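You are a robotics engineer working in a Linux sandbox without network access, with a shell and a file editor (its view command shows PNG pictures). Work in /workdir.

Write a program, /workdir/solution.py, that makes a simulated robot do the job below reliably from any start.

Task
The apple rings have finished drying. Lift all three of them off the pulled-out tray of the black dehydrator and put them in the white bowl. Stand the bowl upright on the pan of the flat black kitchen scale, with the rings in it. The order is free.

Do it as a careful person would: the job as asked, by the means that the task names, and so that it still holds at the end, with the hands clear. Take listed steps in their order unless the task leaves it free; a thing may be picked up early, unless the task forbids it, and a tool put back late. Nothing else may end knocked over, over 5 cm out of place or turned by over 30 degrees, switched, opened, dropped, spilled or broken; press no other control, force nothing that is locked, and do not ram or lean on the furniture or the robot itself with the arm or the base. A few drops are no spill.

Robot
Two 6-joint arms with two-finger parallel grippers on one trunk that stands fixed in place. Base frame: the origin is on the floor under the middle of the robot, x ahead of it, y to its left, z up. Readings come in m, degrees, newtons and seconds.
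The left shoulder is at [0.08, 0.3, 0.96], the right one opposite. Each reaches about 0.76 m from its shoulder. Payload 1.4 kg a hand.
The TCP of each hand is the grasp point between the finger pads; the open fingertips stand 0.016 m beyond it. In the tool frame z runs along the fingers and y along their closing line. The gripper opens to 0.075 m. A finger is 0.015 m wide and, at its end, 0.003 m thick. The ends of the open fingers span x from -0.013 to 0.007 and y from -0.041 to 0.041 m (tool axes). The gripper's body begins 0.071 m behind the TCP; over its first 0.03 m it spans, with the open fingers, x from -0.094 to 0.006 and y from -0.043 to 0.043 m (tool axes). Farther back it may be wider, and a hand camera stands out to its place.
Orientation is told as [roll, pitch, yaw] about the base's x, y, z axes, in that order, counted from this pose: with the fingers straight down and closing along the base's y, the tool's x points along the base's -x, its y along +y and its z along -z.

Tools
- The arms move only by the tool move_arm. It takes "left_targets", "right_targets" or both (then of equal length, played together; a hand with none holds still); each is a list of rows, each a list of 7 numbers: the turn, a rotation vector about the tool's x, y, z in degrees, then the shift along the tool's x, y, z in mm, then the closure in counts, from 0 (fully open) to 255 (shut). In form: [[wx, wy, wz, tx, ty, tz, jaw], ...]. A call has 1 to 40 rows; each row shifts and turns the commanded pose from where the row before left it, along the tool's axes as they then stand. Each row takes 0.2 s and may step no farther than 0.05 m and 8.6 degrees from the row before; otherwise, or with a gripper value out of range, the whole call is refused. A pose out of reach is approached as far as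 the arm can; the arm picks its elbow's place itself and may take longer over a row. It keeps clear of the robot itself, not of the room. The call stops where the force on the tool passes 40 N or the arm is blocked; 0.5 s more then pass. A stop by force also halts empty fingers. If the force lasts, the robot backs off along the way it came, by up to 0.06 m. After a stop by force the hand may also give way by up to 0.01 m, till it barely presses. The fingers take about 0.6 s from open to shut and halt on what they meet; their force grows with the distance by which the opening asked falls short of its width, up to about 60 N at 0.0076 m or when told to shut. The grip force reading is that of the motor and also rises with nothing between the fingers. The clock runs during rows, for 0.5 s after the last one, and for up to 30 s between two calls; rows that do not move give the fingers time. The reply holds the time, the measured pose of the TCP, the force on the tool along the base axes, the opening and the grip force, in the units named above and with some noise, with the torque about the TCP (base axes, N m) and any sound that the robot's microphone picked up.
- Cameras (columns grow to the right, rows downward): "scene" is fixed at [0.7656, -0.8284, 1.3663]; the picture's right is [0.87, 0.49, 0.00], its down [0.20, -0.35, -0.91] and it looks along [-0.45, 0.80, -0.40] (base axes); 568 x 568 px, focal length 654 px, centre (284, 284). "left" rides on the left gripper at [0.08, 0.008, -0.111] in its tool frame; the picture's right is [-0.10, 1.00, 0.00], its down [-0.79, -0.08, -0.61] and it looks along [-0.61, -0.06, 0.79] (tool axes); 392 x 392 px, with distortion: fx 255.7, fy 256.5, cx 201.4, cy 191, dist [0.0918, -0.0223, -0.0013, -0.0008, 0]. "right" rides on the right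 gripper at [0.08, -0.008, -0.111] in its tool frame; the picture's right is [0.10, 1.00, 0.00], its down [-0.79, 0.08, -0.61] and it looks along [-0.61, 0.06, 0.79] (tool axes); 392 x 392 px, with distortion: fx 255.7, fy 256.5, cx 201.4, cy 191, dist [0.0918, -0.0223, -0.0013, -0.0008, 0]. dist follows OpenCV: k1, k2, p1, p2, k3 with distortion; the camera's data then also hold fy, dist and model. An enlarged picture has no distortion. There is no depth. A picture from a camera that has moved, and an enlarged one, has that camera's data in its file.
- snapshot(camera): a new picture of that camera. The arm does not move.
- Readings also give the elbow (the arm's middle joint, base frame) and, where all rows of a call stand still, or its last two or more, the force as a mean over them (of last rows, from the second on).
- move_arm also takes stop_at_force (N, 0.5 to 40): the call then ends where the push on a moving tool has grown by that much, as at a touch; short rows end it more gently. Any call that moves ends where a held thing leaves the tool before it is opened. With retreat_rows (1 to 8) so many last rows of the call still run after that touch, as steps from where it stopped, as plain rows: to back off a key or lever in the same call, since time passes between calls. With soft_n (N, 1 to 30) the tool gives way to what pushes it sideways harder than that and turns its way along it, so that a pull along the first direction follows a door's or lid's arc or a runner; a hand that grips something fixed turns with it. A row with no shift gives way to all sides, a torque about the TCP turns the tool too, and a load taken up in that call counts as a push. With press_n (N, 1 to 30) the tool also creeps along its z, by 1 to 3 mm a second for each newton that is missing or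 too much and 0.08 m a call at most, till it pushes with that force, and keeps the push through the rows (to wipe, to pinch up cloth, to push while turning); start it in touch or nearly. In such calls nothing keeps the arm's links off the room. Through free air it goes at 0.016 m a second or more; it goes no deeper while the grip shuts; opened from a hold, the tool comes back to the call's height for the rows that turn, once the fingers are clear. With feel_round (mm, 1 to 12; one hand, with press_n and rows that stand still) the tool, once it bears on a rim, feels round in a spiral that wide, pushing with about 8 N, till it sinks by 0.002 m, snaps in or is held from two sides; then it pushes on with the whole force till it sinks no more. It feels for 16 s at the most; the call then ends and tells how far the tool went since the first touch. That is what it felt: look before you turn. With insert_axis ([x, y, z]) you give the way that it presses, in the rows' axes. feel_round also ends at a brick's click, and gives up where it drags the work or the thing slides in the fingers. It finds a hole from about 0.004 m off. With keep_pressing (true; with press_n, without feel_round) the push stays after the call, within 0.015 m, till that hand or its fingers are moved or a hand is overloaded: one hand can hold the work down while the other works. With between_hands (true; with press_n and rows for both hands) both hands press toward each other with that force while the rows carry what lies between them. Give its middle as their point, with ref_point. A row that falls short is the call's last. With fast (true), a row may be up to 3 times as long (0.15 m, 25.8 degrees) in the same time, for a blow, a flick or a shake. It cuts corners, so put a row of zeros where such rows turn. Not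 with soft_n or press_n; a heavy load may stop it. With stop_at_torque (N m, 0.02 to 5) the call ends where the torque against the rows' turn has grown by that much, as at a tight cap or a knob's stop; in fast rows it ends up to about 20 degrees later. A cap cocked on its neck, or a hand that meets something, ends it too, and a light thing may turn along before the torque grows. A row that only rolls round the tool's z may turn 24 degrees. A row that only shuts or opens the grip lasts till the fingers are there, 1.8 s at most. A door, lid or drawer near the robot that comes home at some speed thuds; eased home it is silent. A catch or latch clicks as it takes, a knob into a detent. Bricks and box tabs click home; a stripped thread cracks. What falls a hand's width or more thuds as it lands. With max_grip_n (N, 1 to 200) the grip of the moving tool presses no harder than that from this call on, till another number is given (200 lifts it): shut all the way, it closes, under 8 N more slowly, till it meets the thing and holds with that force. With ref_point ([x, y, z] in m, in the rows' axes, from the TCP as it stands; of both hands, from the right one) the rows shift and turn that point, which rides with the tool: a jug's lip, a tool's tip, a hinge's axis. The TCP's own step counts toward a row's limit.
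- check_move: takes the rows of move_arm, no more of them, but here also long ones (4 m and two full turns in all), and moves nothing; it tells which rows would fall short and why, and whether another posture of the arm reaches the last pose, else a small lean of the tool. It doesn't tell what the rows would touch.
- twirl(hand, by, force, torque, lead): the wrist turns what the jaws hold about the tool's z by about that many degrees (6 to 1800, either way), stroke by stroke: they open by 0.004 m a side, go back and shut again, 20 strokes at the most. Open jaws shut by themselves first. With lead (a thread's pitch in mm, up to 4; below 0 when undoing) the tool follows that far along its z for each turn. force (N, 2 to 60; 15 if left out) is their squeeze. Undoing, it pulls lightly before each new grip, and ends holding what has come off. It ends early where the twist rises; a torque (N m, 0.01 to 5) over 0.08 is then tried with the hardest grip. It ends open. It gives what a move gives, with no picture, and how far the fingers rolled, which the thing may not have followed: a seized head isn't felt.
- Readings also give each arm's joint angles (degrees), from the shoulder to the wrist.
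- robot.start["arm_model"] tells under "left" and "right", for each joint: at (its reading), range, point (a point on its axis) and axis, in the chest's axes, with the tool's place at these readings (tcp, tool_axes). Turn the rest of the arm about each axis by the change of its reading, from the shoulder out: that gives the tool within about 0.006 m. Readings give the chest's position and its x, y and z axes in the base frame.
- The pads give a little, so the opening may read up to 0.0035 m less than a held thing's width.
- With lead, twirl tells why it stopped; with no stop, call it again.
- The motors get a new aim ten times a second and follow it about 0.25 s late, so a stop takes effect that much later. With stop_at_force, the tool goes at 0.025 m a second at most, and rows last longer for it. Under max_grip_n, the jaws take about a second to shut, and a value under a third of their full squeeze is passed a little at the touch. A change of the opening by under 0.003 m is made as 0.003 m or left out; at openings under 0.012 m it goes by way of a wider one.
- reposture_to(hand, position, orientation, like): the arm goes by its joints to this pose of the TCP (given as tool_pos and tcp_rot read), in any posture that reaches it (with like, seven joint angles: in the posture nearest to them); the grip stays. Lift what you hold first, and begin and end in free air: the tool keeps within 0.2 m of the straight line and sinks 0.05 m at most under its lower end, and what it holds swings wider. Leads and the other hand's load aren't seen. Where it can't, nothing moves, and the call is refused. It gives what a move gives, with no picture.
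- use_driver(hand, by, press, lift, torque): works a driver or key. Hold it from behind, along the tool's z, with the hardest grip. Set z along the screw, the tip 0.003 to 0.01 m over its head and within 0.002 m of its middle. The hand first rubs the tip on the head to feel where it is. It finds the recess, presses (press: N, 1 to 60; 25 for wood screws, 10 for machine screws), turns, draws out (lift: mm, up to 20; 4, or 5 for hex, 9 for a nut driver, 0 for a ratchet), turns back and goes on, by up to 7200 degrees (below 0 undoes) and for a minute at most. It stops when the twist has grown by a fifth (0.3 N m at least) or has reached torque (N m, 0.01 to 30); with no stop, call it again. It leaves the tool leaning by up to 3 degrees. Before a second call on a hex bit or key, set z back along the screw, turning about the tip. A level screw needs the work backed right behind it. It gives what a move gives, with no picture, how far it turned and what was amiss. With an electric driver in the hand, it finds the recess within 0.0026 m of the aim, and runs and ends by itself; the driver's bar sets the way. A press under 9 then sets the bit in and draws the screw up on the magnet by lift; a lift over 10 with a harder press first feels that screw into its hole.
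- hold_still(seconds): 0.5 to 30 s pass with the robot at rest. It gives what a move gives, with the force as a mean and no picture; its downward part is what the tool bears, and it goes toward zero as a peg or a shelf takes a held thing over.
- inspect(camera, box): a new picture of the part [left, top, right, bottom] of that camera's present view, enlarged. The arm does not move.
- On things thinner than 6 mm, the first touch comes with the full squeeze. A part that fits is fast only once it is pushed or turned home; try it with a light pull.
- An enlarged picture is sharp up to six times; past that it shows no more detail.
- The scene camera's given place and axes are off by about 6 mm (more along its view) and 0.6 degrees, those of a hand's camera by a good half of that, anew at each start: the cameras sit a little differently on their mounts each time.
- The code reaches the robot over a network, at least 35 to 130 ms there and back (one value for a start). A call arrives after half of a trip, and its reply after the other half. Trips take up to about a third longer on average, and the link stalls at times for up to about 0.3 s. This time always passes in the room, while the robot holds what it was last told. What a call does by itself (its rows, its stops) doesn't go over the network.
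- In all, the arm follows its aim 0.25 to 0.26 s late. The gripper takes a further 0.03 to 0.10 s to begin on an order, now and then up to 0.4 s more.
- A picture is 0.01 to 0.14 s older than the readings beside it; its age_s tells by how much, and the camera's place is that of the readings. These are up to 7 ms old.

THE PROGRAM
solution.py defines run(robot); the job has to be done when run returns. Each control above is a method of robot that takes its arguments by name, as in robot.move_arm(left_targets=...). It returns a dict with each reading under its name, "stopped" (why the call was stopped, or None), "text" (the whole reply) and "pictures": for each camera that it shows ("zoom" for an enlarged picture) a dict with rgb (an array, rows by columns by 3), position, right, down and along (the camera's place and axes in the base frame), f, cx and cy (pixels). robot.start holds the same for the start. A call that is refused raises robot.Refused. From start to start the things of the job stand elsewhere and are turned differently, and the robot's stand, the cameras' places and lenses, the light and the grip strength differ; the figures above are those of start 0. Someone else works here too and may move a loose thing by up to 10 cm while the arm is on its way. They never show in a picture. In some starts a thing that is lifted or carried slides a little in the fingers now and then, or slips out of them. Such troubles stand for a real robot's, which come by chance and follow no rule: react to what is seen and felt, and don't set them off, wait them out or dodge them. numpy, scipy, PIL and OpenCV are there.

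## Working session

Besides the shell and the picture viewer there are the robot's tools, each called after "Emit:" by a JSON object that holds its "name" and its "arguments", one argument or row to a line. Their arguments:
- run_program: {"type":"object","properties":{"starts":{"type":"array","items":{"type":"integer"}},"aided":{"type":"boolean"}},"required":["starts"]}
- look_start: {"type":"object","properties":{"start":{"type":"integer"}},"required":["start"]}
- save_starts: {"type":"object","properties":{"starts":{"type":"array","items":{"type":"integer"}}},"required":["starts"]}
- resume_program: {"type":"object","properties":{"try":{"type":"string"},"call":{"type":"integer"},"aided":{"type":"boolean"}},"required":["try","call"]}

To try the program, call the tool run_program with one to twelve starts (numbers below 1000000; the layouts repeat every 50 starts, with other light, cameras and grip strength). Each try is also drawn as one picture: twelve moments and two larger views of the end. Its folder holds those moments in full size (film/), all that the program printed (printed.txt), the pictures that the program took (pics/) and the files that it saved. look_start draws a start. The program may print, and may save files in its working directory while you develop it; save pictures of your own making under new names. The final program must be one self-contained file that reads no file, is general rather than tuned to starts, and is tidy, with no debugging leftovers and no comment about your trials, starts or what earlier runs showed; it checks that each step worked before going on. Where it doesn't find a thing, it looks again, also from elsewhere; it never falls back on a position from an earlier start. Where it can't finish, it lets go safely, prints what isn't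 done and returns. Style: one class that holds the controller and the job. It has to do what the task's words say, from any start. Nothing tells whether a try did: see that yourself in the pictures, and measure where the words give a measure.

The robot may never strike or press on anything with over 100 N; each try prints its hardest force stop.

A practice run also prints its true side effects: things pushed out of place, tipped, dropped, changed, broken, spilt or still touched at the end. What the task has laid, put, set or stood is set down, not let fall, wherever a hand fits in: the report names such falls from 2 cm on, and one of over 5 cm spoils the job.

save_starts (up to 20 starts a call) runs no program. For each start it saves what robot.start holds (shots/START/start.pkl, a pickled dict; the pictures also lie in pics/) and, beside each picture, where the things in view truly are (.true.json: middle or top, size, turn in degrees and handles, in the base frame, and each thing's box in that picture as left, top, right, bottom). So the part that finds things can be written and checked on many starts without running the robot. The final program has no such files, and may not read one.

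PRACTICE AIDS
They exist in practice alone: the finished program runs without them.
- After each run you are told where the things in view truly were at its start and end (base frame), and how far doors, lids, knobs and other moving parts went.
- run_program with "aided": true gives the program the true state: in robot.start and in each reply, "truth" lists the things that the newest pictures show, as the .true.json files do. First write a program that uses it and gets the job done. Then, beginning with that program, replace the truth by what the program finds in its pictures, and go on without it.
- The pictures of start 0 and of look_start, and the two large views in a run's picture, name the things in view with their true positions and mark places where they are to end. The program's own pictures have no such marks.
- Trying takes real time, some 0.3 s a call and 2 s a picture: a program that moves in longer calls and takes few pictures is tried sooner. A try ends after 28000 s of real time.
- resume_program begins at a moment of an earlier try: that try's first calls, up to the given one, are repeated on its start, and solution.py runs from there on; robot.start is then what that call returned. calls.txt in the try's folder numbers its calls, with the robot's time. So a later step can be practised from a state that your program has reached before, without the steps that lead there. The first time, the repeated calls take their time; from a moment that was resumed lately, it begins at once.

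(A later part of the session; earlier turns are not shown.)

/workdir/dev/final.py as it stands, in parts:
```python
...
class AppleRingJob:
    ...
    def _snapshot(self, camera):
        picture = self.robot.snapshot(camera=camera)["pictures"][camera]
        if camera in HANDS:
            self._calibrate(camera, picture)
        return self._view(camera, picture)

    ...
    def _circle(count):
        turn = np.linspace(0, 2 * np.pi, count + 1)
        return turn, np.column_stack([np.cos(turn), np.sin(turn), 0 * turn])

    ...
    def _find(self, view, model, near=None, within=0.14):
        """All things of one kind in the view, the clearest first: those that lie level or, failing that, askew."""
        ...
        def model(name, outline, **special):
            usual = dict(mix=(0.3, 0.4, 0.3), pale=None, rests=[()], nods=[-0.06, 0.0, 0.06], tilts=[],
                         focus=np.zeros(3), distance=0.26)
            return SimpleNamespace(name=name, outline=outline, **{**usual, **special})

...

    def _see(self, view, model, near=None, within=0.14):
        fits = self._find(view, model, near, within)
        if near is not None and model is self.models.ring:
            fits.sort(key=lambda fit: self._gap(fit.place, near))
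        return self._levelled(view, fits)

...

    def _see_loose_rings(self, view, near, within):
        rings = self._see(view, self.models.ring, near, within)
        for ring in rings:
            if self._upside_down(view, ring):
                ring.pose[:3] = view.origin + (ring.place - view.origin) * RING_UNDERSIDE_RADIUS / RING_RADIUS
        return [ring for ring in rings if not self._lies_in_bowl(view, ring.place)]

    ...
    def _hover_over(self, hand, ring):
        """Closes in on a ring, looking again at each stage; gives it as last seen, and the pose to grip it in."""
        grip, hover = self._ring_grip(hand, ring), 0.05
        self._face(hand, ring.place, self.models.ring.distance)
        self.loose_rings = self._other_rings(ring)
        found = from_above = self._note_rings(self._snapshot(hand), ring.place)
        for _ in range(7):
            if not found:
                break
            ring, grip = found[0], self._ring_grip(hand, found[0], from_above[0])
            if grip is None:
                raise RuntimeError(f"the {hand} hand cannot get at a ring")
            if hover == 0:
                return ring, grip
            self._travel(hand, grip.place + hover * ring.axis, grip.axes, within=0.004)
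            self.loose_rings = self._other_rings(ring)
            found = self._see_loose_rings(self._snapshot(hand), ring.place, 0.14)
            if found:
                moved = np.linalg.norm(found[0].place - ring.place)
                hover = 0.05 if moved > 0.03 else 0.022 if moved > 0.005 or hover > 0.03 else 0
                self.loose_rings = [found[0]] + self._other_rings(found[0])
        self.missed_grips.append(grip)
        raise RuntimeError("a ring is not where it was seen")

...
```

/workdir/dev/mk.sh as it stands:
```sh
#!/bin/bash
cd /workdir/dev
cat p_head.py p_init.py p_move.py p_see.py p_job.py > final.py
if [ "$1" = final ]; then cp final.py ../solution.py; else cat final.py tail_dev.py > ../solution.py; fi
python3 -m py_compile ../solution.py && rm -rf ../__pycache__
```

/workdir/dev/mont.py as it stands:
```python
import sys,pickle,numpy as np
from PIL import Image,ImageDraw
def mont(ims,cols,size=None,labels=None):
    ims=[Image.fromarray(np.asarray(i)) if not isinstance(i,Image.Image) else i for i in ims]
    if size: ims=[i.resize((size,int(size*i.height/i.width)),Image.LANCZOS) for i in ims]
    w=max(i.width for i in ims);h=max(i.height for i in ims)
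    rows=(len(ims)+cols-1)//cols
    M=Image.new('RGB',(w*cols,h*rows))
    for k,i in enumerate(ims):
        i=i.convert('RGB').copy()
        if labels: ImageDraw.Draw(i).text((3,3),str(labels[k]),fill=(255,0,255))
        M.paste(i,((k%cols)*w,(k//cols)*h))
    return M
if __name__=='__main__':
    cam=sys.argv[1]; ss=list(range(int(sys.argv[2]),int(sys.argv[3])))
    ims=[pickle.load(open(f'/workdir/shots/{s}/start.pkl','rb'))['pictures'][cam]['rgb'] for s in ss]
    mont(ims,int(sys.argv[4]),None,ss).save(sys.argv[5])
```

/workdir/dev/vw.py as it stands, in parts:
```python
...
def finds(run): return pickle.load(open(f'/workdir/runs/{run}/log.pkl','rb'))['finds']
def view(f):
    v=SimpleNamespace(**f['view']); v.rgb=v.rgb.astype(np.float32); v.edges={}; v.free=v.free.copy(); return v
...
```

```bash
cd /workdir/dev; cat p_see.py
```

```text
    # ------------------------------------------------------------------ pictures

    def _snapshot(self, camera):
        picture = self.robot.snapshot(camera=camera)["pictures"][camera]
        if camera in HANDS:
            self._calibrate(camera, picture)
        return self._view(camera, picture)

    @staticmethod
    def _camera_axes(picture):
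        return Rotation.from_matrix(np.column_stack([picture[k] for k in ("right", "down", "along")])).as_matrix()

    def _view(self, camera, picture):
        """A picture with its camera's pose; a hand's camera is corrected and its gripper masked."""
        axes = self._camera_axes(picture)
        view = SimpleNamespace(
            camera=camera, rgb=np.asarray(picture["rgb"], np.float32), edges={},
            axes=axes, origin=np.array(picture["position"], float),
            focal=np.array([picture["f"], picture.get("fy", picture["f"])]),
            centre=np.array([picture["cx"], picture["cy"]]), dist=np.array(picture.get("dist", np.zeros(5))))
        view.free = np.ones(view.rgb.shape[:2], np.uint8)
        if camera in HANDS:
            arm = self.arms[camera]
            read = axes @ arm.camera_axes.T
            view.tcp = view.origin - read @ arm.camera_given
            view.tool = self._lean(camera, view.tcp) @ read
            view.axes = view.tool @ arm.camera_axes
            view.origin = view.tcp + view.tool @ arm.camera_place
            finger = FINGER_HULL + [0.0, self._opening(camera) / 2, 0.0]
            for hull in (finger, finger * [1, -1, 1], BODY_HULL):
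                self._mask(view, view.tcp + hull @ view.tool.T)
        return view

    def _mask_bowl(self, view, bowl):
        walls = [radius * self._circle(24)[1] + z * UP for radius, z in BOWL_PROFILE]
        self._mask(view, bowl.place + np.vstack(walls) @ self._frames(bowl.pose[None])[0])

    def _mask(self, view, points):
        """Marks what the convex body through these points covers as hidden."""
        hull = cv2.convexHull(np.round(self._project(view, points)).astype(np.int32))
        cv2.fillConvexPoly(view.free, hull, 0)
        cv2.polylines(view.free, [hull], True, 0, 5)

    @staticmethod
    def _project(view, points):
        local = (points - view.origin) @ view.axes
        depth = np.maximum(local[..., 2], 0.005)
        x, y = local[..., 0] / depth, local[..., 1] / depth
        k1, k2, p1, p2, k3 = view.dist
        r2 = np.minimum(x * x + y * y, 2.0)
        gain = 1 + r2 * (k1 + r2 * (k2 + r2 * k3)) + 2 * p1 * y + 2 * p2 * x
        return np.stack([x * gain + p2 * r2, y * gain + p1 * r2], -1) * view.focal + view.centre

    @staticmethod
    def _lookup(image, pixels):
        """The image's values at these pixels, zero outside it."""
        col, row = np.round(pixels[..., 0]).astype(int), np.round(pixels[..., 1]).astype(int)
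        inside = (col >= 2) & (row >= 2) & (col < image.shape[1] - 2) & (row < image.shape[0] - 2)
        values = image[np.where(inside, row, 0), np.where(inside, col, 0)]
        return values * inside.reshape(inside.shape + (1,) * (image.ndim - 2))

    @staticmethod
    def _edges(view, model):
        """The model's mix of colours, and for 16 directions the distance to its nearest edge, in eighths of a pixel.

        The first 16 maps tell light-to-dark from dark-to-light, the last 16 do not.
        """
        if model.name not in view.edges:
            image = cv2.GaussianBlur(np.maximum(view.rgb @ np.float32(model.mix), 0), (0, 0), 0.7)
            soft = cv2.GaussianBlur(np.sqrt(image + 10), (0, 0), 0.8) * 100
            gx, gy = cv2.Sobel(soft, cv2.CV_32F, 1, 0), cv2.Sobel(soft, cv2.CV_32F, 0, 1)
            found = cv2.Canny(gx.astype(np.int16), gy.astype(np.int16), 35, 70, L2gradient=True) > 0
            if model.pale:
                width, level = model.pale
                pale = cv2.erode(view.rgb[..., 1], np.ones((width, width), np.uint8)) > level
                found &= cv2.dilate(np.uint8(pale), np.ones((width + 6, width + 6), np.uint8)) > 0
            angle = np.arctan2(gy, gx)
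            maps = np.empty((32, *image.shape), np.uint8)
            for k in range(16):
                blank = np.uint8(~(found & (np.cos(angle - k * np.pi / 8) > 0.93)))
                maps[k] = np.minimum(cv2.distanceTransform(blank, cv2.DIST_L2, 3), 31) * 8 + 0.5
            maps[16:24] = maps[24:] = np.minimum(maps[:8], maps[8:16])
            view.edges[model.name] = image, maps
        return view.edges[model.name]

    # ------------------------------------------------------------------ outlines
    # An outline takes poses (rows of x, y, z, two slopes of the thing's axis, further
    # values) and gives short segments, anticlockwise from above, and for each whether the
    # inside is lighter (1), darker (-1) or either (0), and whether it can be seen.

    @staticmethod
    def _frames(poses, yaw=0.0):
        axis = np.column_stack([poses[:, 3:5], np.ones(len(poses))])
        axis /= np.linalg.norm(axis, axis=1, keepdims=True)
        yaw = np.broadcast_to(yaw, len(poses))
        side = np.cross(axis, np.column_stack([np.cos(yaw), np.sin(yaw), 0 * yaw]))
        side /= np.linalg.norm(side, axis=1, keepdims=True)
        return np.stack([np.cross(side, axis), side, axis], 1)

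    @staticmethod
    def _circle(count):
        turn = np.linspace(0, 2 * np.pi, count + 1)
        return turn, np.column_stack([np.cos(turn), np.sin(turn), 0 * turn])

    @staticmethod
    def _polyline(corners, counts):
        pieces = [np.linspace(a, b, n, endpoint=False) for a, b, n in zip(corners, corners[1:], counts)]
        return np.vstack(pieces + [corners[-1]])

    def _ring_outline(self, view, poses, detail):
        turn, circle = self._circle(20 * detail)
        radius = RING_RADIUS + poses[:, 5:6] * np.cos(5 * turn) + poses[:, 6:7] * np.sin(5 * turn)
        points = poses[:, None, :3] + (radius[..., None] * circle) @ self._frames(poses)
        return points[:, :-1], points[:, 1:], np.ones(len(turn) - 1), True

    def _bowl_outline(self, view, poses, detail):
        frames = self._frames(poses)
        axis = frames[:, 2]
        rim = poses[:, None, :3] + (self._circle(24 * detail)[1] * BOWL_RADIUS + UP * BOWL_RIM_Z) @ frames
        middle = poses[:, :3] + axis * BOWL_SPHERE_Z
        sight = view.origin - middle
        ratio = np.minimum(BOWL_RADIUS / np.linalg.norm(sight, axis=1), 0.99)[:, None, None]
        sight /= np.linalg.norm(sight, axis=1, keepdims=True)
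        side = np.cross(axis, sight)
        side /= np.linalg.norm(side, axis=1, keepdims=True)
        turn = np.linspace(-1.5, 1.5, 12 * detail + 1)[:, None]
        round_it = np.sin(turn) * side[:, None] - np.cos(turn) * np.cross(sight, side)[:, None]
        wall = middle[:, None] + BOWL_RADIUS * (ratio * sight[:, None] + np.sqrt(1 - ratio ** 2) * round_it)
        height = ((wall[:, 1:] + wall[:, :-1]) / 2 - poses[:, None, :3]) @ axis[..., None]
        shown = np.hstack([np.ones((len(poses), 24 * detail), bool), abs(height[..., 0] - 0.037) < 0.025])
        near_rim = ((rim[:, 1:] - middle[:, None]) * sight[:, None]).sum(-1) > 0.02
        sign = np.hstack([near_rim, np.zeros((len(poses), 12 * detail))])
        return np.hstack([rim[:, :-1], wall[:, :-1]]), np.hstack([rim[:, 1:], wall[:, 1:]]), sign, shown

    def _scale_outline(self, view, poses, detail):
        corners = [np.r_[(SCALE_HALF - SCALE_CORNER_RADIUS) * [np.sign(np.cos(a)), np.sign(np.sin(a))], 0.0]
                   + SCALE_CORNER_RADIUS * np.array([np.cos(a + b), np.sin(a + b), 0.0])
                   for a in np.radians([45, 135, 225, 315]) for b in np.radians([-45, -15, 15, 45])]
        body = self._polyline(corners + corners[:1], [1, 1, 1, 4 * detail, 1, 1, 1, 3 * detail] * 2)
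        display = self._polyline(np.c_[SCALE_DISPLAY[[0, 1, 2, 3, 0]], np.zeros(5)], [detail, 3 * detail] * 2)
        frames = self._frames(poses, poses[:, 5])
        first, last = (poses[:, None, :3] + np.vstack([body[part], display[part]]) @ frames
                       for part in (slice(None, -1), slice(1, None)))
        sign = np.r_[-np.ones(len(body) - 1), np.ones(len(display) - 1)]
        facing = (np.cross(last - first, UP) * (view.origin - first)).sum(-1) > 0
        flank = 0.005 * (facing & (sign < 0))[..., None] * UP
        return first - flank, last - flank, sign, True

    def _finger_outline(self, view, poses, detail):
        finger = self._polyline(FINGER_OUTLINE + [0.0, FULL_OPENING / 2, 0.0], [14, 1, 2, 5, 6])
        other = finger[::-1] * [1, -1, 1]
        first, last = (view.tcp + (np.vstack([finger[part], other[part]]) + poses[:, None]) @ view.tool.T
                       for part in (slice(None, -1), slice(1, None)))
        return first, last, -np.ones(first.shape[1]), True

    def _segments(self, view, model, poses, detail):
        """An outline in the picture: its points, their inward normals, signs and visibility."""
        first, last, sign, shown = model.outline(view, poses, detail)
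        first, last = self._project(view, first), self._project(view, last)
        along = last - first
        normals = np.stack([along[..., 1], -along[..., 0]], -1)
        normals /= np.linalg.norm(normals, axis=-1, keepdims=True) + 1e-9
        pixels = (first + last) / 2
        return pixels, normals, np.broadcast_to(sign, pixels.shape[:2]), shown & (self._lookup(view.free, pixels) > 0)

    def _match(self, view, model, poses, slack, detail=1):
        """For each pose: how well each outline point lies on an edge (0 to 1), and whether it is in sight."""
        distances = self._edges(view, model)[1]
        pixels, normals, sign, shown = self._segments(view, model, poses, detail)
        direction = np.round(np.arctan2(normals[..., 1], normals[..., 0]) * 8 / np.pi).astype(int)
        layer = (direction + 8 * (sign < 0)) % 16 + 16 * (sign == 0)
        col, row = (np.where(shown, np.round(pixels[..., k]), 0).astype(int) for k in (0, 1))
        return np.maximum(1 - (distances[layer, row, col] / (8 * slack)) ** 2, 0) * shown, shown

    def _fit(self, view, model, pose, spread, reaches):
        """Draws an outline onto the edges near it; spread says how far each value may stray."""
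        image = self._edges(view, model)[0]
        spread = np.asarray(spread, float)
        offset = np.zeros(len(spread))
        for reach in reaches:
            poses = pose + (offset + np.vstack([0 * offset, 0.001 * np.eye(len(spread))])) * spread
            pixels, normals, sign, shown = self._segments(view, model, poses, 3)
            pixels, normals, sign = pixels[:, shown[0]], normals[0, shown[0]], sign[0, shown[0], None]
            if len(sign) < 12:
                break
            steps = np.arange(-reach - 0.5, reach + 0.6, 0.25)
            probes = np.float32(pixels[0][:, None] + normals[:, None] * steps[:, None])
            profile = cv2.remap(image, probes, None, cv2.INTER_LINEAR, borderMode=cv2.BORDER_REPLICATE)
            slope, steps = profile[:, 4:] - profile[:, :-4], steps[2:-2]
            slope = np.where(sign == 0, abs(slope), slope * sign)
            best = (slope * np.exp(-0.25 * (steps / reach) ** 2)).argmax(1)
            strength = np.clip(slope[np.arange(len(best)), best] / 6, 0, 1) * (best > 0) * (best < len(steps) - 1)
            jacobian = ((pixels[1:] - pixels[0]) * normals).sum(-1).T / 0.001
            change = np.zeros(len(spread))
            for _ in range(5):
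                weight = strength / (1 + ((steps[best] - jacobian @ change) * 4 / reach) ** 2) ** 1.5
                change = np.linalg.solve(jacobian.T * weight @ jacobian + np.eye(len(spread)),
                                         jacobian.T * weight @ steps[best] - offset)
            offset += change
        pose = pose + offset * spread
        hits, shown = self._match(view, model, pose[None], 2.0, 3)
        return SimpleNamespace(pose=pose, place=pose[:3], axis=self._frames(pose[None])[0, 2] if len(pose) > 3 else UP,
                               view=view, hits=hits[0], shown=shown[0],
                               support=hits.sum() / max(shown.sum(), 0.6 * shown.size))

    def _guesses(self, view, model, slopes, height, near, within):
        """Poses that cover the view at about this height, each with the pixels it may be off by."""
        poses, slacks = [], []
        size, farthest = view.free.shape[0], 0.6 if view.camera in HANDS else 2.0
        for distance in np.exp(np.arange(np.log(0.08), np.log(farthest), model.step / model.radius)):
            slack = max(model.step * view.focal[0] / distance, 3.0)
            margin = 0.5 * model.radius * view.focal[0] / distance
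            pixels = np.stack(np.meshgrid(*[np.arange(-margin, size + margin, slack)] * 2), -1).reshape(-1, 2)
            rays = np.c_[(pixels - view.centre) / view.focal, np.ones(len(pixels))] @ view.axes.T
            places = view.origin + distance * rays / np.linalg.norm(rays, axis=1, keepdims=True)
            keep = (abs(places[:, 2] - height) < HEIGHT_DOUBT) & (view.origin[2] - places[:, 2] > 0.27 * distance)
            keep &= ((places[:, :2] > WORK_ZONE[0]) & (places[:, :2] < WORK_ZONE[1])).all(1)
            if near is not None:
                keep &= np.linalg.norm(places[:, :2] - near[:2], axis=1) < within
            for rest in model.rests:
                for slope in slopes:
                    poses.append(np.c_[places[keep], np.tile([*slope, *rest], (keep.sum(), 1))])
                    slacks.append(np.full((keep.sum(), 1), slack))
        return np.vstack(poses), np.vstack(slacks)

    def _best_fits(self, view, model, poses, slacks):
        """Fits the most promising of these guesses, no two alike; gives the fits, the clearest first."""
        scores = np.zeros(len(poses))
        for first in range(0, len(poses), 1000):
            part = slice(first, first + 1000)
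            hits, shown = self._match(view, model, poses[part], slacks[part])
            scores[part] = hits.sum(1) / np.maximum(shown.sum(1), 0.7 * shown.shape[1])
        fits = []
        while len(fits) < 24 and scores.max(initial=0) > 0.3:
            best = scores.argmax()
            apart, slack = poses - poses[best], slacks[best, 0]
            scores[(np.linalg.norm(apart[:, :3], axis=1) < 0.008) & (abs(apart[:, 5:]).sum(1) < 0.5)] = 0
            fits.append(self._fit(view, model, poses[best], model.spread, (1.5 * slack, slack, 3, 2, 2)))
        return sorted(fits, key=lambda fit: -fit.support)

    def _find(self, view, model, near=None, within=0.14):
        """All things of one kind in the view, the clearest first: those that lie level or, failing that, askew."""
        height = model.height if near is None else near[2]
        level = np.outer(model.nods, view.axes[:2, 2])
        askew = [tilt * way[:2] for tilt in model.tilts for way in self._circle(8)[1][1:]]
        found = []
        for slopes, steepest, support in ((level, 0.28, 0.0), (askew, 1.5 * max(model.tilts, default=0), 0.68)):
            if found or not len(slopes):
                break
            for fit in self._best_fits(view, model, *self._guesses(view, model, slopes, height, near, within)):
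                fresh = all(self._beside(view, fit.place, other.place) > 0.5 * model.radius for other in found)
                likely = abs(fit.place[2] - height) < HEIGHT_DOUBT + 0.02 and np.linalg.norm(fit.pose[3:5]) < steepest
                if fresh and likely and fit.support > support and model.check(view, fit):
                    found.append(fit)
        return found

    def _find_again(self, view, model, known):
        """Searches finely, close round where a thing was last seen."""
        shifts = np.arange(-0.021, 0.022, 0.003)
        places = known.place + np.stack(np.meshgrid(shifts, shifts, shifts), -1).reshape(-1, 3)
        poses = np.c_[places, np.tile([0.0, 0.0, *known.pose[5:]], (len(places), 1))]
        fits = self._best_fits(view, model, poses, np.full((len(poses), 1), 4.0))
        return [fit for fit in fits if model.check(view, fit)][:1]

    def _find_held_bowl(self, view):
        """The bowl's wall is part of a sphere, so between the fingers it can turn but hardly shift."""
        shifts, slopes = np.arange(-0.012, 0.013, 0.003), np.arange(-0.33, 0.34, 0.03)
        poses = np.stack(np.meshgrid(shifts, 0.0, shifts, slopes, slopes), -1).reshape(-1, 5)
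        spheres = view.tcp + (HELD_BOWL_SPHERE + poses[:, :3]) @ view.tool.T
        poses[:, :3] = spheres - BOWL_SPHERE_Z * self._frames(poses)[:, 2]
        fits = self._best_fits(view, self.models.bowl, poses, np.full((len(poses), 1), 6.0))
        return fits[0] if fits and fits[0].support > 0.45 else None

    @staticmethod
    def _beside(view, places, other):
        """How far these places lie beside the line of sight to the other one."""
        sight = (other - view.origin) / np.linalg.norm(other - view.origin)
        return np.linalg.norm(np.cross(places - other, sight), axis=-1)

    def _colours(self, view, points):
        pixels = self._project(view, points)
        return self._lookup(view.rgb, pixels)[self._lookup(view.free, pixels) > 0]

    @staticmethod
    def _red(colours):
        return colours[:, 0] > 1.35 * colours[:, 1:].max(1) + 4

    @staticmethod
    def _edge_on(view, place, axis):
        """Whether a circle is seen so flat that any straight edge would pass for it."""
        return (view.origin - place) @ axis < 0.2 * np.linalg.norm(view.origin - place)

    def _is_ring(self, view, fit):
        """A creamy face with a darker hole in it or, where it lies level, with red skin along its near side."""
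        circle = self._circle(36)[1] @ self._frames(fit.pose[None])[0]
        sight = np.cross(fit.axis, np.cross(view.origin - fit.place, fit.axis))
        near_side = circle[circle @ sight > 0.4 * np.linalg.norm(sight)]
        skin = self._colours(view, fit.place + near_side * RING_RADIUS - fit.axis * 0.0035)
        face, hole = (self._colours(view, fit.place + circle * radius) for radius in (0.021, 0.005))
        if fit.support < 0.6 or fit.shown.mean() < 0.55 or len(face) < 12 or self._edge_on(view, fit.place, fit.axis):
            return False
        red, green, blue = np.median(face, 0)
        creamy = blue < 0.95 * green or green > 245
        holed = creamy and fit.support > 0.7 and len(hole) > 0 and np.percentile(hole[:, 1], 30) < 0.68 * green
        skinned = fit.axis[2] > 0.97 and len(skin) > 3 and self._red(skin).mean() > 0.4
        return green > 0.78 * red and (holed or skinned)

    def _upside_down(self, view, ring):
        """Whether a ring has its wider face up, which hides part of the red skin beneath its near edge."""
        edge = self._ring_outline(view, ring.pose[None], 2)[0][0]
        near_edge = edge[np.linalg.norm(edge - view.origin, axis=1).argsort()[:10]]
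        depths = np.arange(0, 0.014, 0.0002)
        colours = self._lookup(view.rgb, self._project(view, near_edge - depths[:, None, None] * ring.axis)).mean(1)
        redness = (colours - colours[-1]) @ [1, -1, 0]
        return redness.max() > 12 and depths[redness > redness.max() / 2].max() < 0.0053

    def _is_bowl(self, view, fit):
        mouth = fit.place + fit.axis * BOWL_RIM_Z
        inside = self._colours(view, mouth + self._circle(24)[1] * 0.055)
        if fit.support < 0.55 or fit.shown.mean() < 0.4 or len(inside) < 6 or self._edge_on(view, mouth, fit.axis):
            return False
        red, green, blue = np.median(inside, 0)
        return green > 70 and blue > 0.55 * red

    def _is_scale(self, view, fit):
        """The body's outline, and a light display inside the one that the last 24 points make up."""
        frame = self._frames(fit.pose[None], fit.pose[5])[0]
        display = self._colours(view, fit.place + (SCALE_DISPLAY.mean(0) @ frame[:2]) + 0.009 * self._circle(16)[1])
        if fit.support < 0.58 or fit.shown.mean() < 0.4 or len(display) < 6:
            return False
        return fit.hits[-24:].sum() > 0.6 * max(fit.shown[-24:].sum(), 12) and np.percentile(display[:, 1], 70) > 75

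    def _models(self):
        """For each kind of thing: its outline, its test, how to search for it and from where to look at it."""
        def model(name, outline, **special):
            usual = dict(mix=(0.3, 0.4, 0.3), pale=None, rests=[()], nods=[-0.06, 0.0, 0.06], tilts=[],
                         focus=np.zeros(3), distance=0.26)
            return SimpleNamespace(name=name, outline=outline, **{**usual, **special})

        spread = [0.02, 0.02, 0.02, 0.07, 0.07]
        return SimpleNamespace(
            ring=model("ring", self._ring_outline, check=self._is_ring, radius=RING_RADIUS, step=0.003,
                       height=COUNTER_Z + 0.02, mix=(0.0, 1.3, -0.6), pale=(3, 85), rests=[(0.0, 0.0)],
                       tilts=[0.27, 0.58, 1.0], spread=spread + [0.001, 0.001]),
            bowl=model("bowl", self._bowl_outline, check=self._is_bowl, radius=BOWL_RADIUS, step=0.004,
                       height=COUNTER_Z + 0.005, pale=(7, 55), tilts=[0.15, 0.3], spread=spread, focus=0.045 * UP),
            scale=model("scale", self._scale_outline, check=self._is_scale, radius=0.12, step=0.007,
                        height=COUNTER_Z + SCALE_HEIGHT, rests=np.radians(np.arange(-90, 91, 6))[:, None],
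                        nods=[0.0], spread=spread + [0.1], focus=np.array([-0.055, 0.0, 0.0]), distance=0.29),
            fingers=model("fingers", self._finger_outline, mix=(1.0, 0.0, 0.0)))

    def _calibrate(self, hand, picture):
        """Finds where the camera truly sits, once a picture shows both open fingertips clearly."""
        arm = self.arms[hand]
        if arm.calibrated or self._opening(hand) < FULL_OPENING - 0.001:
            return
        view = self._view(hand, picture)
        view.free[:] = 1
        steps = np.arange(-0.01, 0.0101, 0.00125)
        shifts = np.stack(np.meshgrid(steps, steps, steps), -1).reshape(-1, 3)
        shift = shifts[self._match(view, self.models.fingers, shifts, 3.0)[0].sum(1).argmax()]
        fit = self._fit(view, self.models.fingers, shift, [0.01] * 3, (3, 2, 2))
        if min(half.mean() for half in np.split(fit.hits, 2)) > 0.55:
            arm.camera_place, arm.calibrated = arm.camera_given - fit.place, True
```

```bash
cd /workdir/dev; cat vw.py; python3 vw.py 027_start285:128,131,145,161,183,201
```

```text
import sys,pickle,glob; sys.path.insert(0,'/workdir/dev')
import numpy as np,cv2
from types import SimpleNamespace
from mont import mont
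import final
np.set_printoptions(precision=1,suppress=True,linewidth=190)
_st=pickle.load(open('/workdir/shots/0/start.pkl','rb')); J=final.AppleRingJob(SimpleNamespace(start=_st))
def finds(run): return pickle.load(open(f'/workdir/runs/{run}/log.pkl','rb'))['finds']
def view(f):
    v=SimpleNamespace(**f['view']); v.rgb=v.rgb.astype(np.float32); v.edges={}; v.free=v.free.copy(); return v
def draw(v,model,poses,gamma=.8):
    im=np.ascontiguousarray((255*(v.rgb/255)**gamma).astype(np.uint8))
    cs,_=cv2.findContours(np.uint8(v.free==0),cv2.RETR_LIST,cv2.CHAIN_APPROX_NONE); cv2.drawContours(im,cs,-1,(60,60,255),1)
    for pose in poses:
        px,n,sg,sh=J._segments(v,model,pose[None],3); h=J._match(v,model,pose[None],2.0,3)[0][0]
        for p,hh,s in zip(px[0],h,sh[0]):
            if s: cv2.circle(im,tuple(np.round(p).astype(int).tolist()),1,(0,200,0) if hh>.4 else (255,0,0),-1)
    return im
def show(items,cols=5,size=330,out='/workdir/dev/a.png'):
    ims=[];lab=[]
    for run,ns in items:
        seen=set()
        for f in finds(run):
            if f['n'] in ns and f['n'] not in seen:
                seen.add(f['n']); v=view(f); m=getattr(J.models,f['model'],None)
                ims.append(draw(v,m,[p for p,s in f['fits']])); lab.append(f"{run} {f['n']} {f['model']}")
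    mont(ims,cols,size,lab).save(out)
if __name__=='__main__':
    show([(a.split(':')[0],[int(x) for x in a.split(':')[1].split(',')]) for a in sys.argv[1:]])
```

View /workdir/dev/a.png

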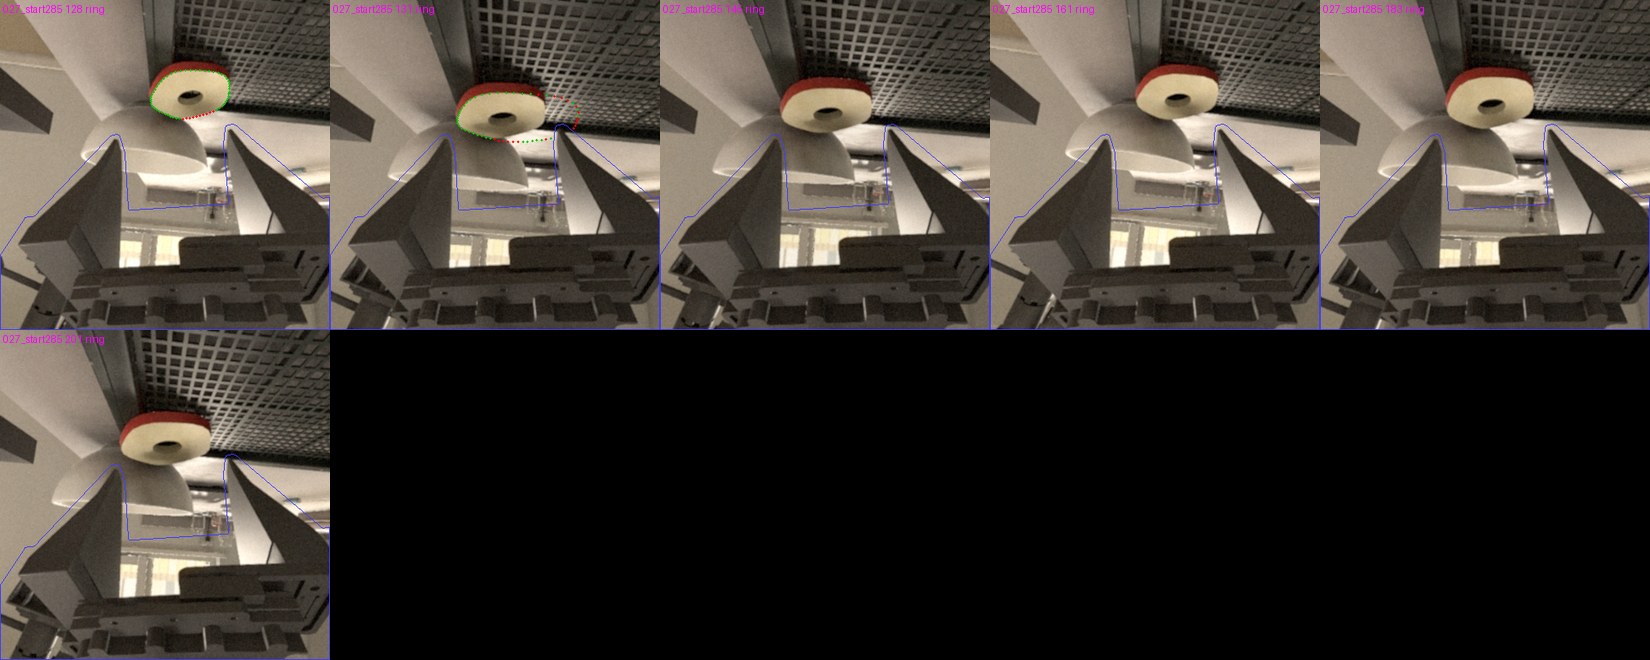

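```bash
cd /workdir/dev; mkdir -p bak5; cp p_*.py tail_dev.py bak5/
python3 - <<'E'
import re
s=open('p_see.py').read()
s=s.replace('''    def _find(self, view, model, near=None, within=0.14):
        """All things of one kind in the view, the clearest first: those that lie level or, failing that, askew."""
        height = model.height if near is None else near[2]
        level = np.outer(model.nods, view.axes[:2, 2])
        askew = [tilt * way[:2] for tilt in model.tilts for way in self._circle(8)[1][1:]]
        found = []
        for slopes, steepest, support in ((level, 0.28, 0.0), (askew, 1.5 * max(model.tilts, default=0), 0.68)):''','''    def _find(self, view, model, near=None, within=0.14, slope=0.0):
        """All things of one kind in the view, the clearest first: those of about this slope or, failing that, askew."""
        height = model.height if near is None else near[2]
        usual = slope + np.outer(model.nods, view.axes[:2, 2])
        askew = [tilt * way[:2] for tilt in model.tilts for way in self._circle(8)[1][1:]]
        found = []
        for slopes, steepest, support in ((usual, 0.28, 0.0), (askew, 1.5 * max(model.tilts, default=0), 0.68)):''')
open('p_see.py','w').write(s)
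s=open('p_job.py').read()
s=s.replace('''    def _see(self, view, model, near=None, within=0.14):
        fits = self._find(view, model, near, within)''','''    def _see(self, view, model, near=None, within=0.14, slope=0.0):
        fits = self._find(view, model, near, within, slope)''')
s=s.replace('''    def _see_loose_rings(self, view, near, within):
        rings = self._see(view, self.models.ring, near, within)''','''    def _see_loose_rings(self, view, near, within, slope=0.0):
        rings = self._see(view, self.models.ring, near, within, slope)''')
s=s.replace("found = self._see_loose_rings(self._snapshot(hand), ring.place, 0.14)","found = self._see_loose_rings(self._snapshot(hand), ring.place, 0.14, ring.pose[3:5])")
open('p_job.py','w').write(s)
E
grep -n "_find" tail_dev.py; ./mk.sh; awk 'length>120' final.py
cat > t1.py <<'E'
from vw import *
fs=finds('027_start285')
prev=None
for f in fs:
    if f['model']!='ring': continue
    if f['n'] in (131,145,161,183,201,219,128,142,176,197,217):
        v=view(f)
        r=J._find(v,J.models.ring,prev[:3],0.14,prev[3:5])
        print(f['n'],[(np.round(p[:3]*1000,1),round(s,2)) for p,s in f['fits']],'->',[(np.round(x.pose[:3]*1000,1),np.degrees(x.pose[3:5]),round(x.support,2)) for x in r])
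    if f['fits'] and f['fits'][0][1]>0.65 and f['view']['camera']!='scene': prev=f['fits'][0][0]
E
python3 t1.py
```

```text
39:    def _find(s, view, model, near=None, within=0.14):
40:        fits = super()._find(view, model, near, within); name = [k for k, v in vars(s.models).items() if v is model][0]
47:    def _find_held_bowl(s, view):
48:        f = super()._find_held_bowl(view); s._keep(view, 'bowl', None, 0.04, [f] if f else [])
128 [(array([496.2,  -6.6, 942.5]), np.float64(0.79))] -> [(array([496.2,  -6.5, 942.5]), array([8.7, 5.6]), np.float64(0.79))]
131 [(array([503.4,  29. , 961.5]), np.float64(0.61))] -> [(array([496.1,  -7.9, 943.3]), array([8.8, 5.3]), np.float64(0.77))]
142 [(array([499.9,  -6.3, 943.3]), np.float64(0.79))] -> [(array([500. ,  -6.3, 943.2]), array([5.2, 6.3]), np.float64(0.81))]
145 [] -> [(array([497.3,  -8.2, 943.4]), array([5.6, 6. ]), np.float64(0.76))]
161 [] -> [(array([499.8,  -5.8, 943.2]), array([5.7, 6. ]), np.float64(0.79))]
176 [(array([499.9,  -7. , 941.9]), np.float64(0.67))] -> [(array([499.5,  -5.7, 943.3]), array([5.6, 6. ]), np.float64(0.8))]
183 [] -> [(array([497.9,  -8.2, 943.4]), array([5.2, 6.3]), np.float64(0.78))]
197 [(array([499.5,  -5.5, 943.3]), np.float64(0.8))] -> [(array([499.6,  -5.5, 943.3]), array([5.7, 6.1]), np.float64(0.8))]
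201 [] -> [(array([497.2,  -7.9, 943.5]), array([5.6, 5.9]), np.float64(0.78))]
217 [(array([499.3,  -6.2, 943.7]), np.float64(0.82))] -> [(array([499.3,  -6.2, 943.7]), array([5.5, 6.1]), np.float64(0.81))]
219 [(array([502.2,  18.8, 955.9]), np.float64(0.6))] -> [(array([497.4,  -7.7, 943.9]), array([5.6, 5.7]), np.float64(0.76))]
```

```bash
cd /workdir/dev; cat p_move.py; cat tail_dev.py
```

```text
    # ------------------------------------------------------------------ geometry

    @staticmethod
    def _turn(axis, angle):
        return Rotation.from_euler(axis, angle, degrees=True).as_matrix()

    @staticmethod
    def _angle(rotation):
        return np.degrees(Rotation.from_matrix(rotation).magnitude())

    @staticmethod
    def _gap(one, other):
        """The distance between two places, seen from above."""
        return np.linalg.norm((one - other)[..., :2], axis=-1)

    def _alike(self, pose, other, within):
        return np.linalg.norm(pose[0] - other[0]) < within and self._angle(pose[1] @ other[1].T) < 1 + 300 * within

    def _azimuth(self, hand, place):
        x, y, _ = place - self.arms[hand].points[0]
        return np.degrees(np.arctan2(y, x))

    def _outward(self, hand, place):
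        return self._turn("z", self._azimuth(hand, place))[:, 0]

    def _pointing(self, azimuth, tilt, roll=0.0):
        """Tool axes with the fingers tilted outward from straight down, and closing across."""
        return self._turn("yxz", [-tilt, roll, azimuth]) @ FINGERS_DOWN

    def _tilted_out(self, hand, place, axes, tilt):
        azimuth = self._azimuth(hand, place)
        return self._pointing(azimuth, tilt) @ self._pointing(azimuth, 0).T @ axes

    def _reaches(self, hand, place, axes):
        """Whether the joints can put the TCP at this pose."""
        arm = self.arms[hand]
        angles = POSTURE + self._azimuth(hand, place) * np.eye(len(POSTURE))[0]
        for _ in range(25):
            turn, shift, points, directions = np.eye(3), np.zeros(3), [], []
            steps = Rotation.from_rotvec(arm.directions * (angles - arm.angles)[:, None], degrees=True).as_matrix()
            for point, direction, step in zip(arm.points, arm.directions, steps):
                points.append(turn @ point + shift)
                directions.append(turn @ direction)
                turn, shift = turn @ step, shift + turn @ (point - step @ point)
            tcp = turn @ arm.tcp + shift
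            miss = np.r_[place - tcp, 0.2 * Rotation.from_matrix(axes @ (turn @ arm.tool).T).as_rotvec()]
            if np.linalg.norm(miss) < 3e-4:
                return True
            jacobian = np.c_[np.cross(directions, tcp - points), 0.2 * np.array(directions)]
            change = np.linalg.solve(jacobian @ jacobian.T + 1e-4 * np.eye(len(angles)), jacobian @ miss)
            angles = np.clip(angles + np.clip(np.degrees(change), -25, 25), *arm.limits.T)
        return False

    def _at_ease(self, hand, place, axes, sag=0.008):
        """Whether a true pose is in reach with enough to spare for making up the arm's sag."""
        spare = sag * (UP + 0.6 * self._outward(hand, place))
        return self._reaches(hand, place + spare, self._lean(hand, place).T @ axes)

    def _within_reach(self, hand, place, axes):
        """This pose or the nearest one that the joints allow: drawn in toward the arm or, failing that, tilted out."""
        for tilt in (0, 5, 10, 20):
            tilted = self._tilted_out(hand, place, axes, tilt)
            for back in np.arange(0.0, 0.25, 0.003):
                nearer = place - back * self._outward(hand, place)
                if self._reaches(hand, nearer, tilted):
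                    return nearer, tilted
        raise RuntimeError(f"the {hand} arm cannot take up a pose")

    # ------------------------------------------------------------------ moving

    def _read(self, hand):
        turn = Rotation.from_euler("xyz", self.reading[hand + "_tcp_rot"], degrees=True)
        return np.array(self.reading[hand + "_tool_pos"]), turn.as_matrix() @ FINGERS_DOWN

    def _lean(self, hand, place):
        """The turn from the tool's axes as read to its true ones; it goes round with the arm."""
        turn = self._turn("z", self._azimuth(hand, place))
        return turn @ self.arms[hand].lean @ turn.T

    def _pose(self, hand):
        place, axes = self._read(hand)
        return place, self._lean(hand, place) @ axes

    def _opening(self, hand):
        return self.reading[hand + "_grip_width"]

    def _play(self, hand, rows, **options):
        rows = [[*map(float, row), self.arms[hand].jaw] for row in rows]
        for first in range(0, len(rows), 40):
            self.reading = self.robot.move_arm(**{hand + "_targets": rows[first:first + 40]}, **options)
            if self.reading["stopped"]:
                self.arms[hand].aim = self._read(hand)
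                if "left the tool" in self.reading["stopped"]:
                    self.arms[hand].held = None
                raise RuntimeError(f"the {hand} arm stopped: {self.reading['stopped']}")

    def _aim(self, hand, poses, pace):
        """Moves the commanded pose along lines through these poses, by no more than pace a row."""
        arm, rows = self.arms[hand], []
        for (start, start_axes), (place, axes) in zip([arm.aim] + poses, poses):
            turn = Rotation.from_matrix(start_axes.T @ axes).as_rotvec(degrees=True)
            count = 1 + int(max(np.linalg.norm(place - start), np.linalg.norm(turn) * 0.005) / pace)
            passed = start_axes @ Rotation.from_rotvec(np.outer(range(count), turn / count), degrees=True).as_matrix()
            rows += [np.r_[turn, 1000 * (place - start) @ before] / count for before in passed]
        arm.aim = poses[-1]
        self._play(hand, rows)

    def _past(self, hand, place, axes, least_sag=-0.009):
        """The pose to aim at for a true one: past it by as much as the soft joints now trail."""
        (aim, aim_axes), (now, now_axes) = self.arms[hand].aim, self._read(hand)
        trail = Rotation.from_matrix(aim_axes @ now_axes.T).as_rotvec(degrees=True)
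        turn = Rotation.from_rotvec(np.clip(trail, -8, 8), degrees=True).as_matrix() @ self._lean(hand, place).T
        return self._within_reach(hand, place + np.clip(aim - now, [-0.025, -0.025, least_sag], 0.035), turn @ axes)

    def _go(self, hand, place, axes, within=0.012, pace=0.04):
        """Goes to a true pose, amending its aim until it is there or can get no nearer."""
        for _ in range(6):
            if self._alike((place, axes), self._pose(hand), within):
                break
            aim = self._past(hand, place, axes)
            if self._alike(aim, self.arms[hand].aim, within / 2):
                break
            self._aim(hand, [aim], pace)

    def _rise(self, hand, height=TRAVEL_Z, pace=0.04):
        place, axes = self._pose(hand)
        if place[2] < height - 0.01:
            if axes[2, 2] < -np.cos(np.radians(12)):
                axes = self._tilted_out(hand, place, axes, 12)
            self._go(hand, np.r_[place[:2], height], axes, pace=pace)

    def _set_down(self, hand, depth):
        """Lowers a load by this much, then takes the sag out of the aim: the ground bears it, and is not pressed."""
        place, axes = self.arms[hand].aim
        self._aim(hand, [(place - (depth + 0.005) * UP, axes)], pace=0.004)
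        self._aim(hand, [self._read(hand)], pace=0.004)

    def _travel(self, hand, place, axes, within=0.012):
        """Goes up, across over everything on the counter, and down to a pose."""
        if self._gap(place, self._pose(hand)[0]) > 0.03 or self._angle(axes @ self._pose(hand)[1].T) > 20:
            self._rise(hand)
            self._go(hand, np.r_[place[:2], max(place[2], TRAVEL_Z)], axes)
        self._go(hand, place, axes, within, pace=0.025)

    def _park(self, hand):
        """Draws the hand back in front of its shoulder, out of the other one's way."""
        place = np.r_[self.arms[hand].points[0, :2] + [0.24, 0.0], TRAVEL_Z + 0.02]
        self._travel(hand, place, self._pointing(0, 15), within=0.03)

    def _grip(self, hand, opening, force=None):
        arm, jaw = self.arms[hand], int(round(SHUT * (1 - min(opening / FULL_OPENING, 1))))
        if jaw != arm.jaw:
            arm.jaw = jaw
            self._play(hand, np.zeros((3, 6)), **({"max_grip_n": force} if force else {}))



import pickle, sys, time, traceback
np.set_printoptions(precision=1, suppress=True, linewidth=200)
class Spy:
    def __init__(s, r):
        s.r = r; s.start = r.start; s.Refused = r.Refused; s.n = 0; s.truth = r.start.get('truth') or []; s.npic = 0
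    def __getattr__(s, k):
        f = getattr(s.r, k)
        def g(**kw):
            rep = f(**kw); s.n += 1
            if rep.get('pictures'): s.truth = rep.get('truth') or []; s.npic += 1
            if rep.get('stopped') or 'ound' in rep.get('text', '').replace('round', ''): TR.write('      TEXT %s\n' % rep['text'].replace('\n', ' | ')[:900])
            return rep
        return g
TR = open('trace.txt', 'w')
class Dev(AppleRingJob):
    def __init__(s, r):
        s.finds = []; s.depth = 0; s.moves = []
        super().__init__(r)
    def say(s, *a): TR.write('%d t%.0f %s' % (s.robot.n, s.reading['time'], ' ' * s.depth) + ' '.join(str(x) for x in a) + '\n'); TR.flush()
    def _go(s, hand, place, axes, within=0.012, pace=0.04):
        n = s.robot.n
        try: super()._go(hand, place, axes, within, pace)
        finally:
            p, R = s._pose(hand)
            if s.robot.n > n: s.say('go', hand[0], place * 1000, 'tilt%.0f' % np.degrees(np.arccos(-axes[2, 2])), 'n%d' % (s.robot.n - n), 'err', (p - place) * 1000, '%.1fdeg' % s._angle(R @ axes.T), 'trail', (s.arms[hand].aim[0] - p) * 1000, 'w%.1f' % (s._opening(hand) * 1000))
    def _play(s, hand, rows, **o):
        try: super()._play(hand, rows, **o)
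        finally: s.moves.append((s.robot.n, hand, s.arms[hand].aim, {k: v for k, v in s.reading.items() if k.startswith(hand) or k in ('time', 'stopped')}))
    def _grip(s, hand, opening, force=None):
        if force and LOOK: s._extra(hand)
        super()._grip(hand, opening, force); s.say('grip', hand[0], round(opening * 1000), '-> w%.1f F%.1f' % (s._opening(hand) * 1000, s.reading[hand + '_gripper_force']))
    def _extra(s, hand):
        v = s._snapshot(hand); s._keep(v, 'none', None, 0, [])
    def _keep(s, view, name, near, within, fits):
        d = {k: (v.astype(np.uint8) if k == 'rgb' else np.copy(v) if isinstance(v, np.ndarray) else v) for k, v in vars(view).items() if k != 'edges'}
        s.finds.append(dict(n=s.robot.n, view=d, model=name, near=None if near is None else near.copy(), within=within, truth=s.robot.truth, fits=[(f.pose.copy(), f.support) for f in fits]))
    def _find(s, view, model, near=None, within=0.14):
        fits = super()._find(view, model, near, within); name = [k for k, v in vars(s.models).items() if v is model][0]
        s._keep(view, name, near, within, fits)
        tn = dict(ring='apple ring', bowl='used dish', scale='kitchen scale').get(name); dz = dict(ring=.003, bowl=-.034, scale=.009).get(name, 0)
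        C = np.array([t['centre'] for t in s.robot.truth if t['name'] == tn and 'centre' in t]).reshape(-1, 3) + [0, 0, dz]
        s.say('FIND', view.camera[0], name, *['%s s%.2f tilt%s' % (f.place * 1000, f.support, np.degrees(f.axis[:2])) + (' e%s;' % ((f.place - C[np.linalg.norm(C - f.place, axis=1).argmin()]) * 1000) if len(C) else ';') for f in fits],
              *[('true', t['centre'], t.get('tilt')) for t in s.robot.truth if t['name'] == tn and 'centre' in t and ((t.get('tilt') or 0) > 1 or not fits)])
        return fits
    def _find_held_bowl(s, view):
        f = super()._find_held_bowl(view); s._keep(view, 'bowl', None, 0.04, [f] if f else [])
        if not f: return f
        T = [t for t in s.robot.truth if t['name'] == 'used dish' and 'centre' in t]
        s.say('HELD s%.2f' % f.support, 'foot', (f.place - view.tcp) @ view.tool * 1000, 'tilt', np.degrees(f.axis[:2]), *[(t['centre'], t.get('tilt')) for t in T]); return f
    def _bowl_shift(s):
        r = super()._bowl_shift(); s.say('SHIFT %.1f' % (r * 1000), 'at', (s._pose('left')[0] + s._pose('left')[1] @ FINGERTIP - s.bowl.place) * 1000, [t['centre'] for t in s.robot.truth if t['name'] == 'used dish' and 'centre' in t]); return r
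    def _bowl_shows_rings(s):
        r = super()._bowl_shows_rings(); s.say('SHOWS', r); return r
    def _room_by_tray(s):
        r = super()._room_by_tray(); s.say('ROOM', r, [round(t['centre'][1] - .185, 3) for t in s.robot.truth if 'drying' in t['name']], [t['centre'] for t in s.robot.truth if t['name'] == 'used dish' and 'centre' in t]); return r
    def _pan_beneath(s, view):
        prior = s.scale.pose.copy(); s._keep(view, 'scale', prior[:3], 0.14, []); s.finds[-1]['prior'] = prior; r = super()._pan_beneath(view); s.say('beneath', r * 1000, 's%.2f' % s.scale.support); return r
def _traced(name):
    def f(s, *a, **k):
        s.say(name.upper(), *[x for x in a if isinstance(x, str)]); s.depth += 1
        try: return getattr(AppleRingJob, name)(s, *a, **k)
        except RuntimeError as e: s.say('!!', e); raise
        finally: s.depth -= 1
    setattr(Dev, name, f)
for _n in ('_pick_ring', '_put_ring', '_bring_bowl', '_weigh_bowl', '_carry_bowl', '_clear_hands', '_look_for_rings', '_hover_over_bowl'): _traced(_n)
LOOK = False
def run(robot):
    j = Dev(Spy(robot))
    try: j.run()
    finally:
        print('calls', j.robot.n, 'pics', j.robot.npic, 't', j.reading['time'], 'cal', [a.calibrated for a in j.arms.values()])
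        pickle.dump(dict(finds=j.finds, moves=j.moves), open('log.pkl', 'wb')); TR.close()

MESS = False
if MESS:
    def _mess_ring(s, hand):
        if not hasattr(s, 'rng'): s.rng = np.random.default_rng(int(np.asarray(s.robot.start['pictures']['scene']['rgb']).sum()))
        if s.rings_in_bowl == 1 and not hasattr(s, 'm1') and abs(int(np.asarray(s.robot.start['pictures']['scene']['rgb']).astype(np.int64).sum()) - 114220617) > 20000:
            s.m1 = 1; over, inside, axes = s._ring_drop(hand); p = s._pose(hand)[0]; p = np.array([p[0], over[1] + .15, over[2]])
            s._rise(hand, over[2]); s._go(hand, p, axes); d = s.rng.uniform(.078, .105); u = (p - over) / np.linalg.norm(p - over)
            s._go(hand, over + u * (d - .02), axes, within=.005); s._grip(hand, .075); s.arms[hand].held = None
            raise RuntimeError('DROPPED ring at %.3f' % d)
        return _put0(s, hand)
    _put0 = Dev._put_ring; Dev._put_ring = _mess_ring
    def _mess_bowl(s, foot, within, pace):
        if s.rings_in_bowl >= 2 and not hasattr(s, 'm2') and s._gap(foot, s.bowl.place) > .1 and hasattr(s, 'rng'):
            s.m2 = 1; d = s.rng.uniform(.085, .115); f = foot + (np.r_[s.bowl.place[:2], foot[2]] - foot) * d / abs(foot[1] - s.bowl.place[1])
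            AppleRingJob._hold_bowl_at(s, f, within, pace); s._grip('right', .04); s.arms['right'].held = None
            raise RuntimeError('DROPPED bowl at %.3f' % d)
        return AppleRingJob._hold_bowl_at(s, foot, within, pace)
```

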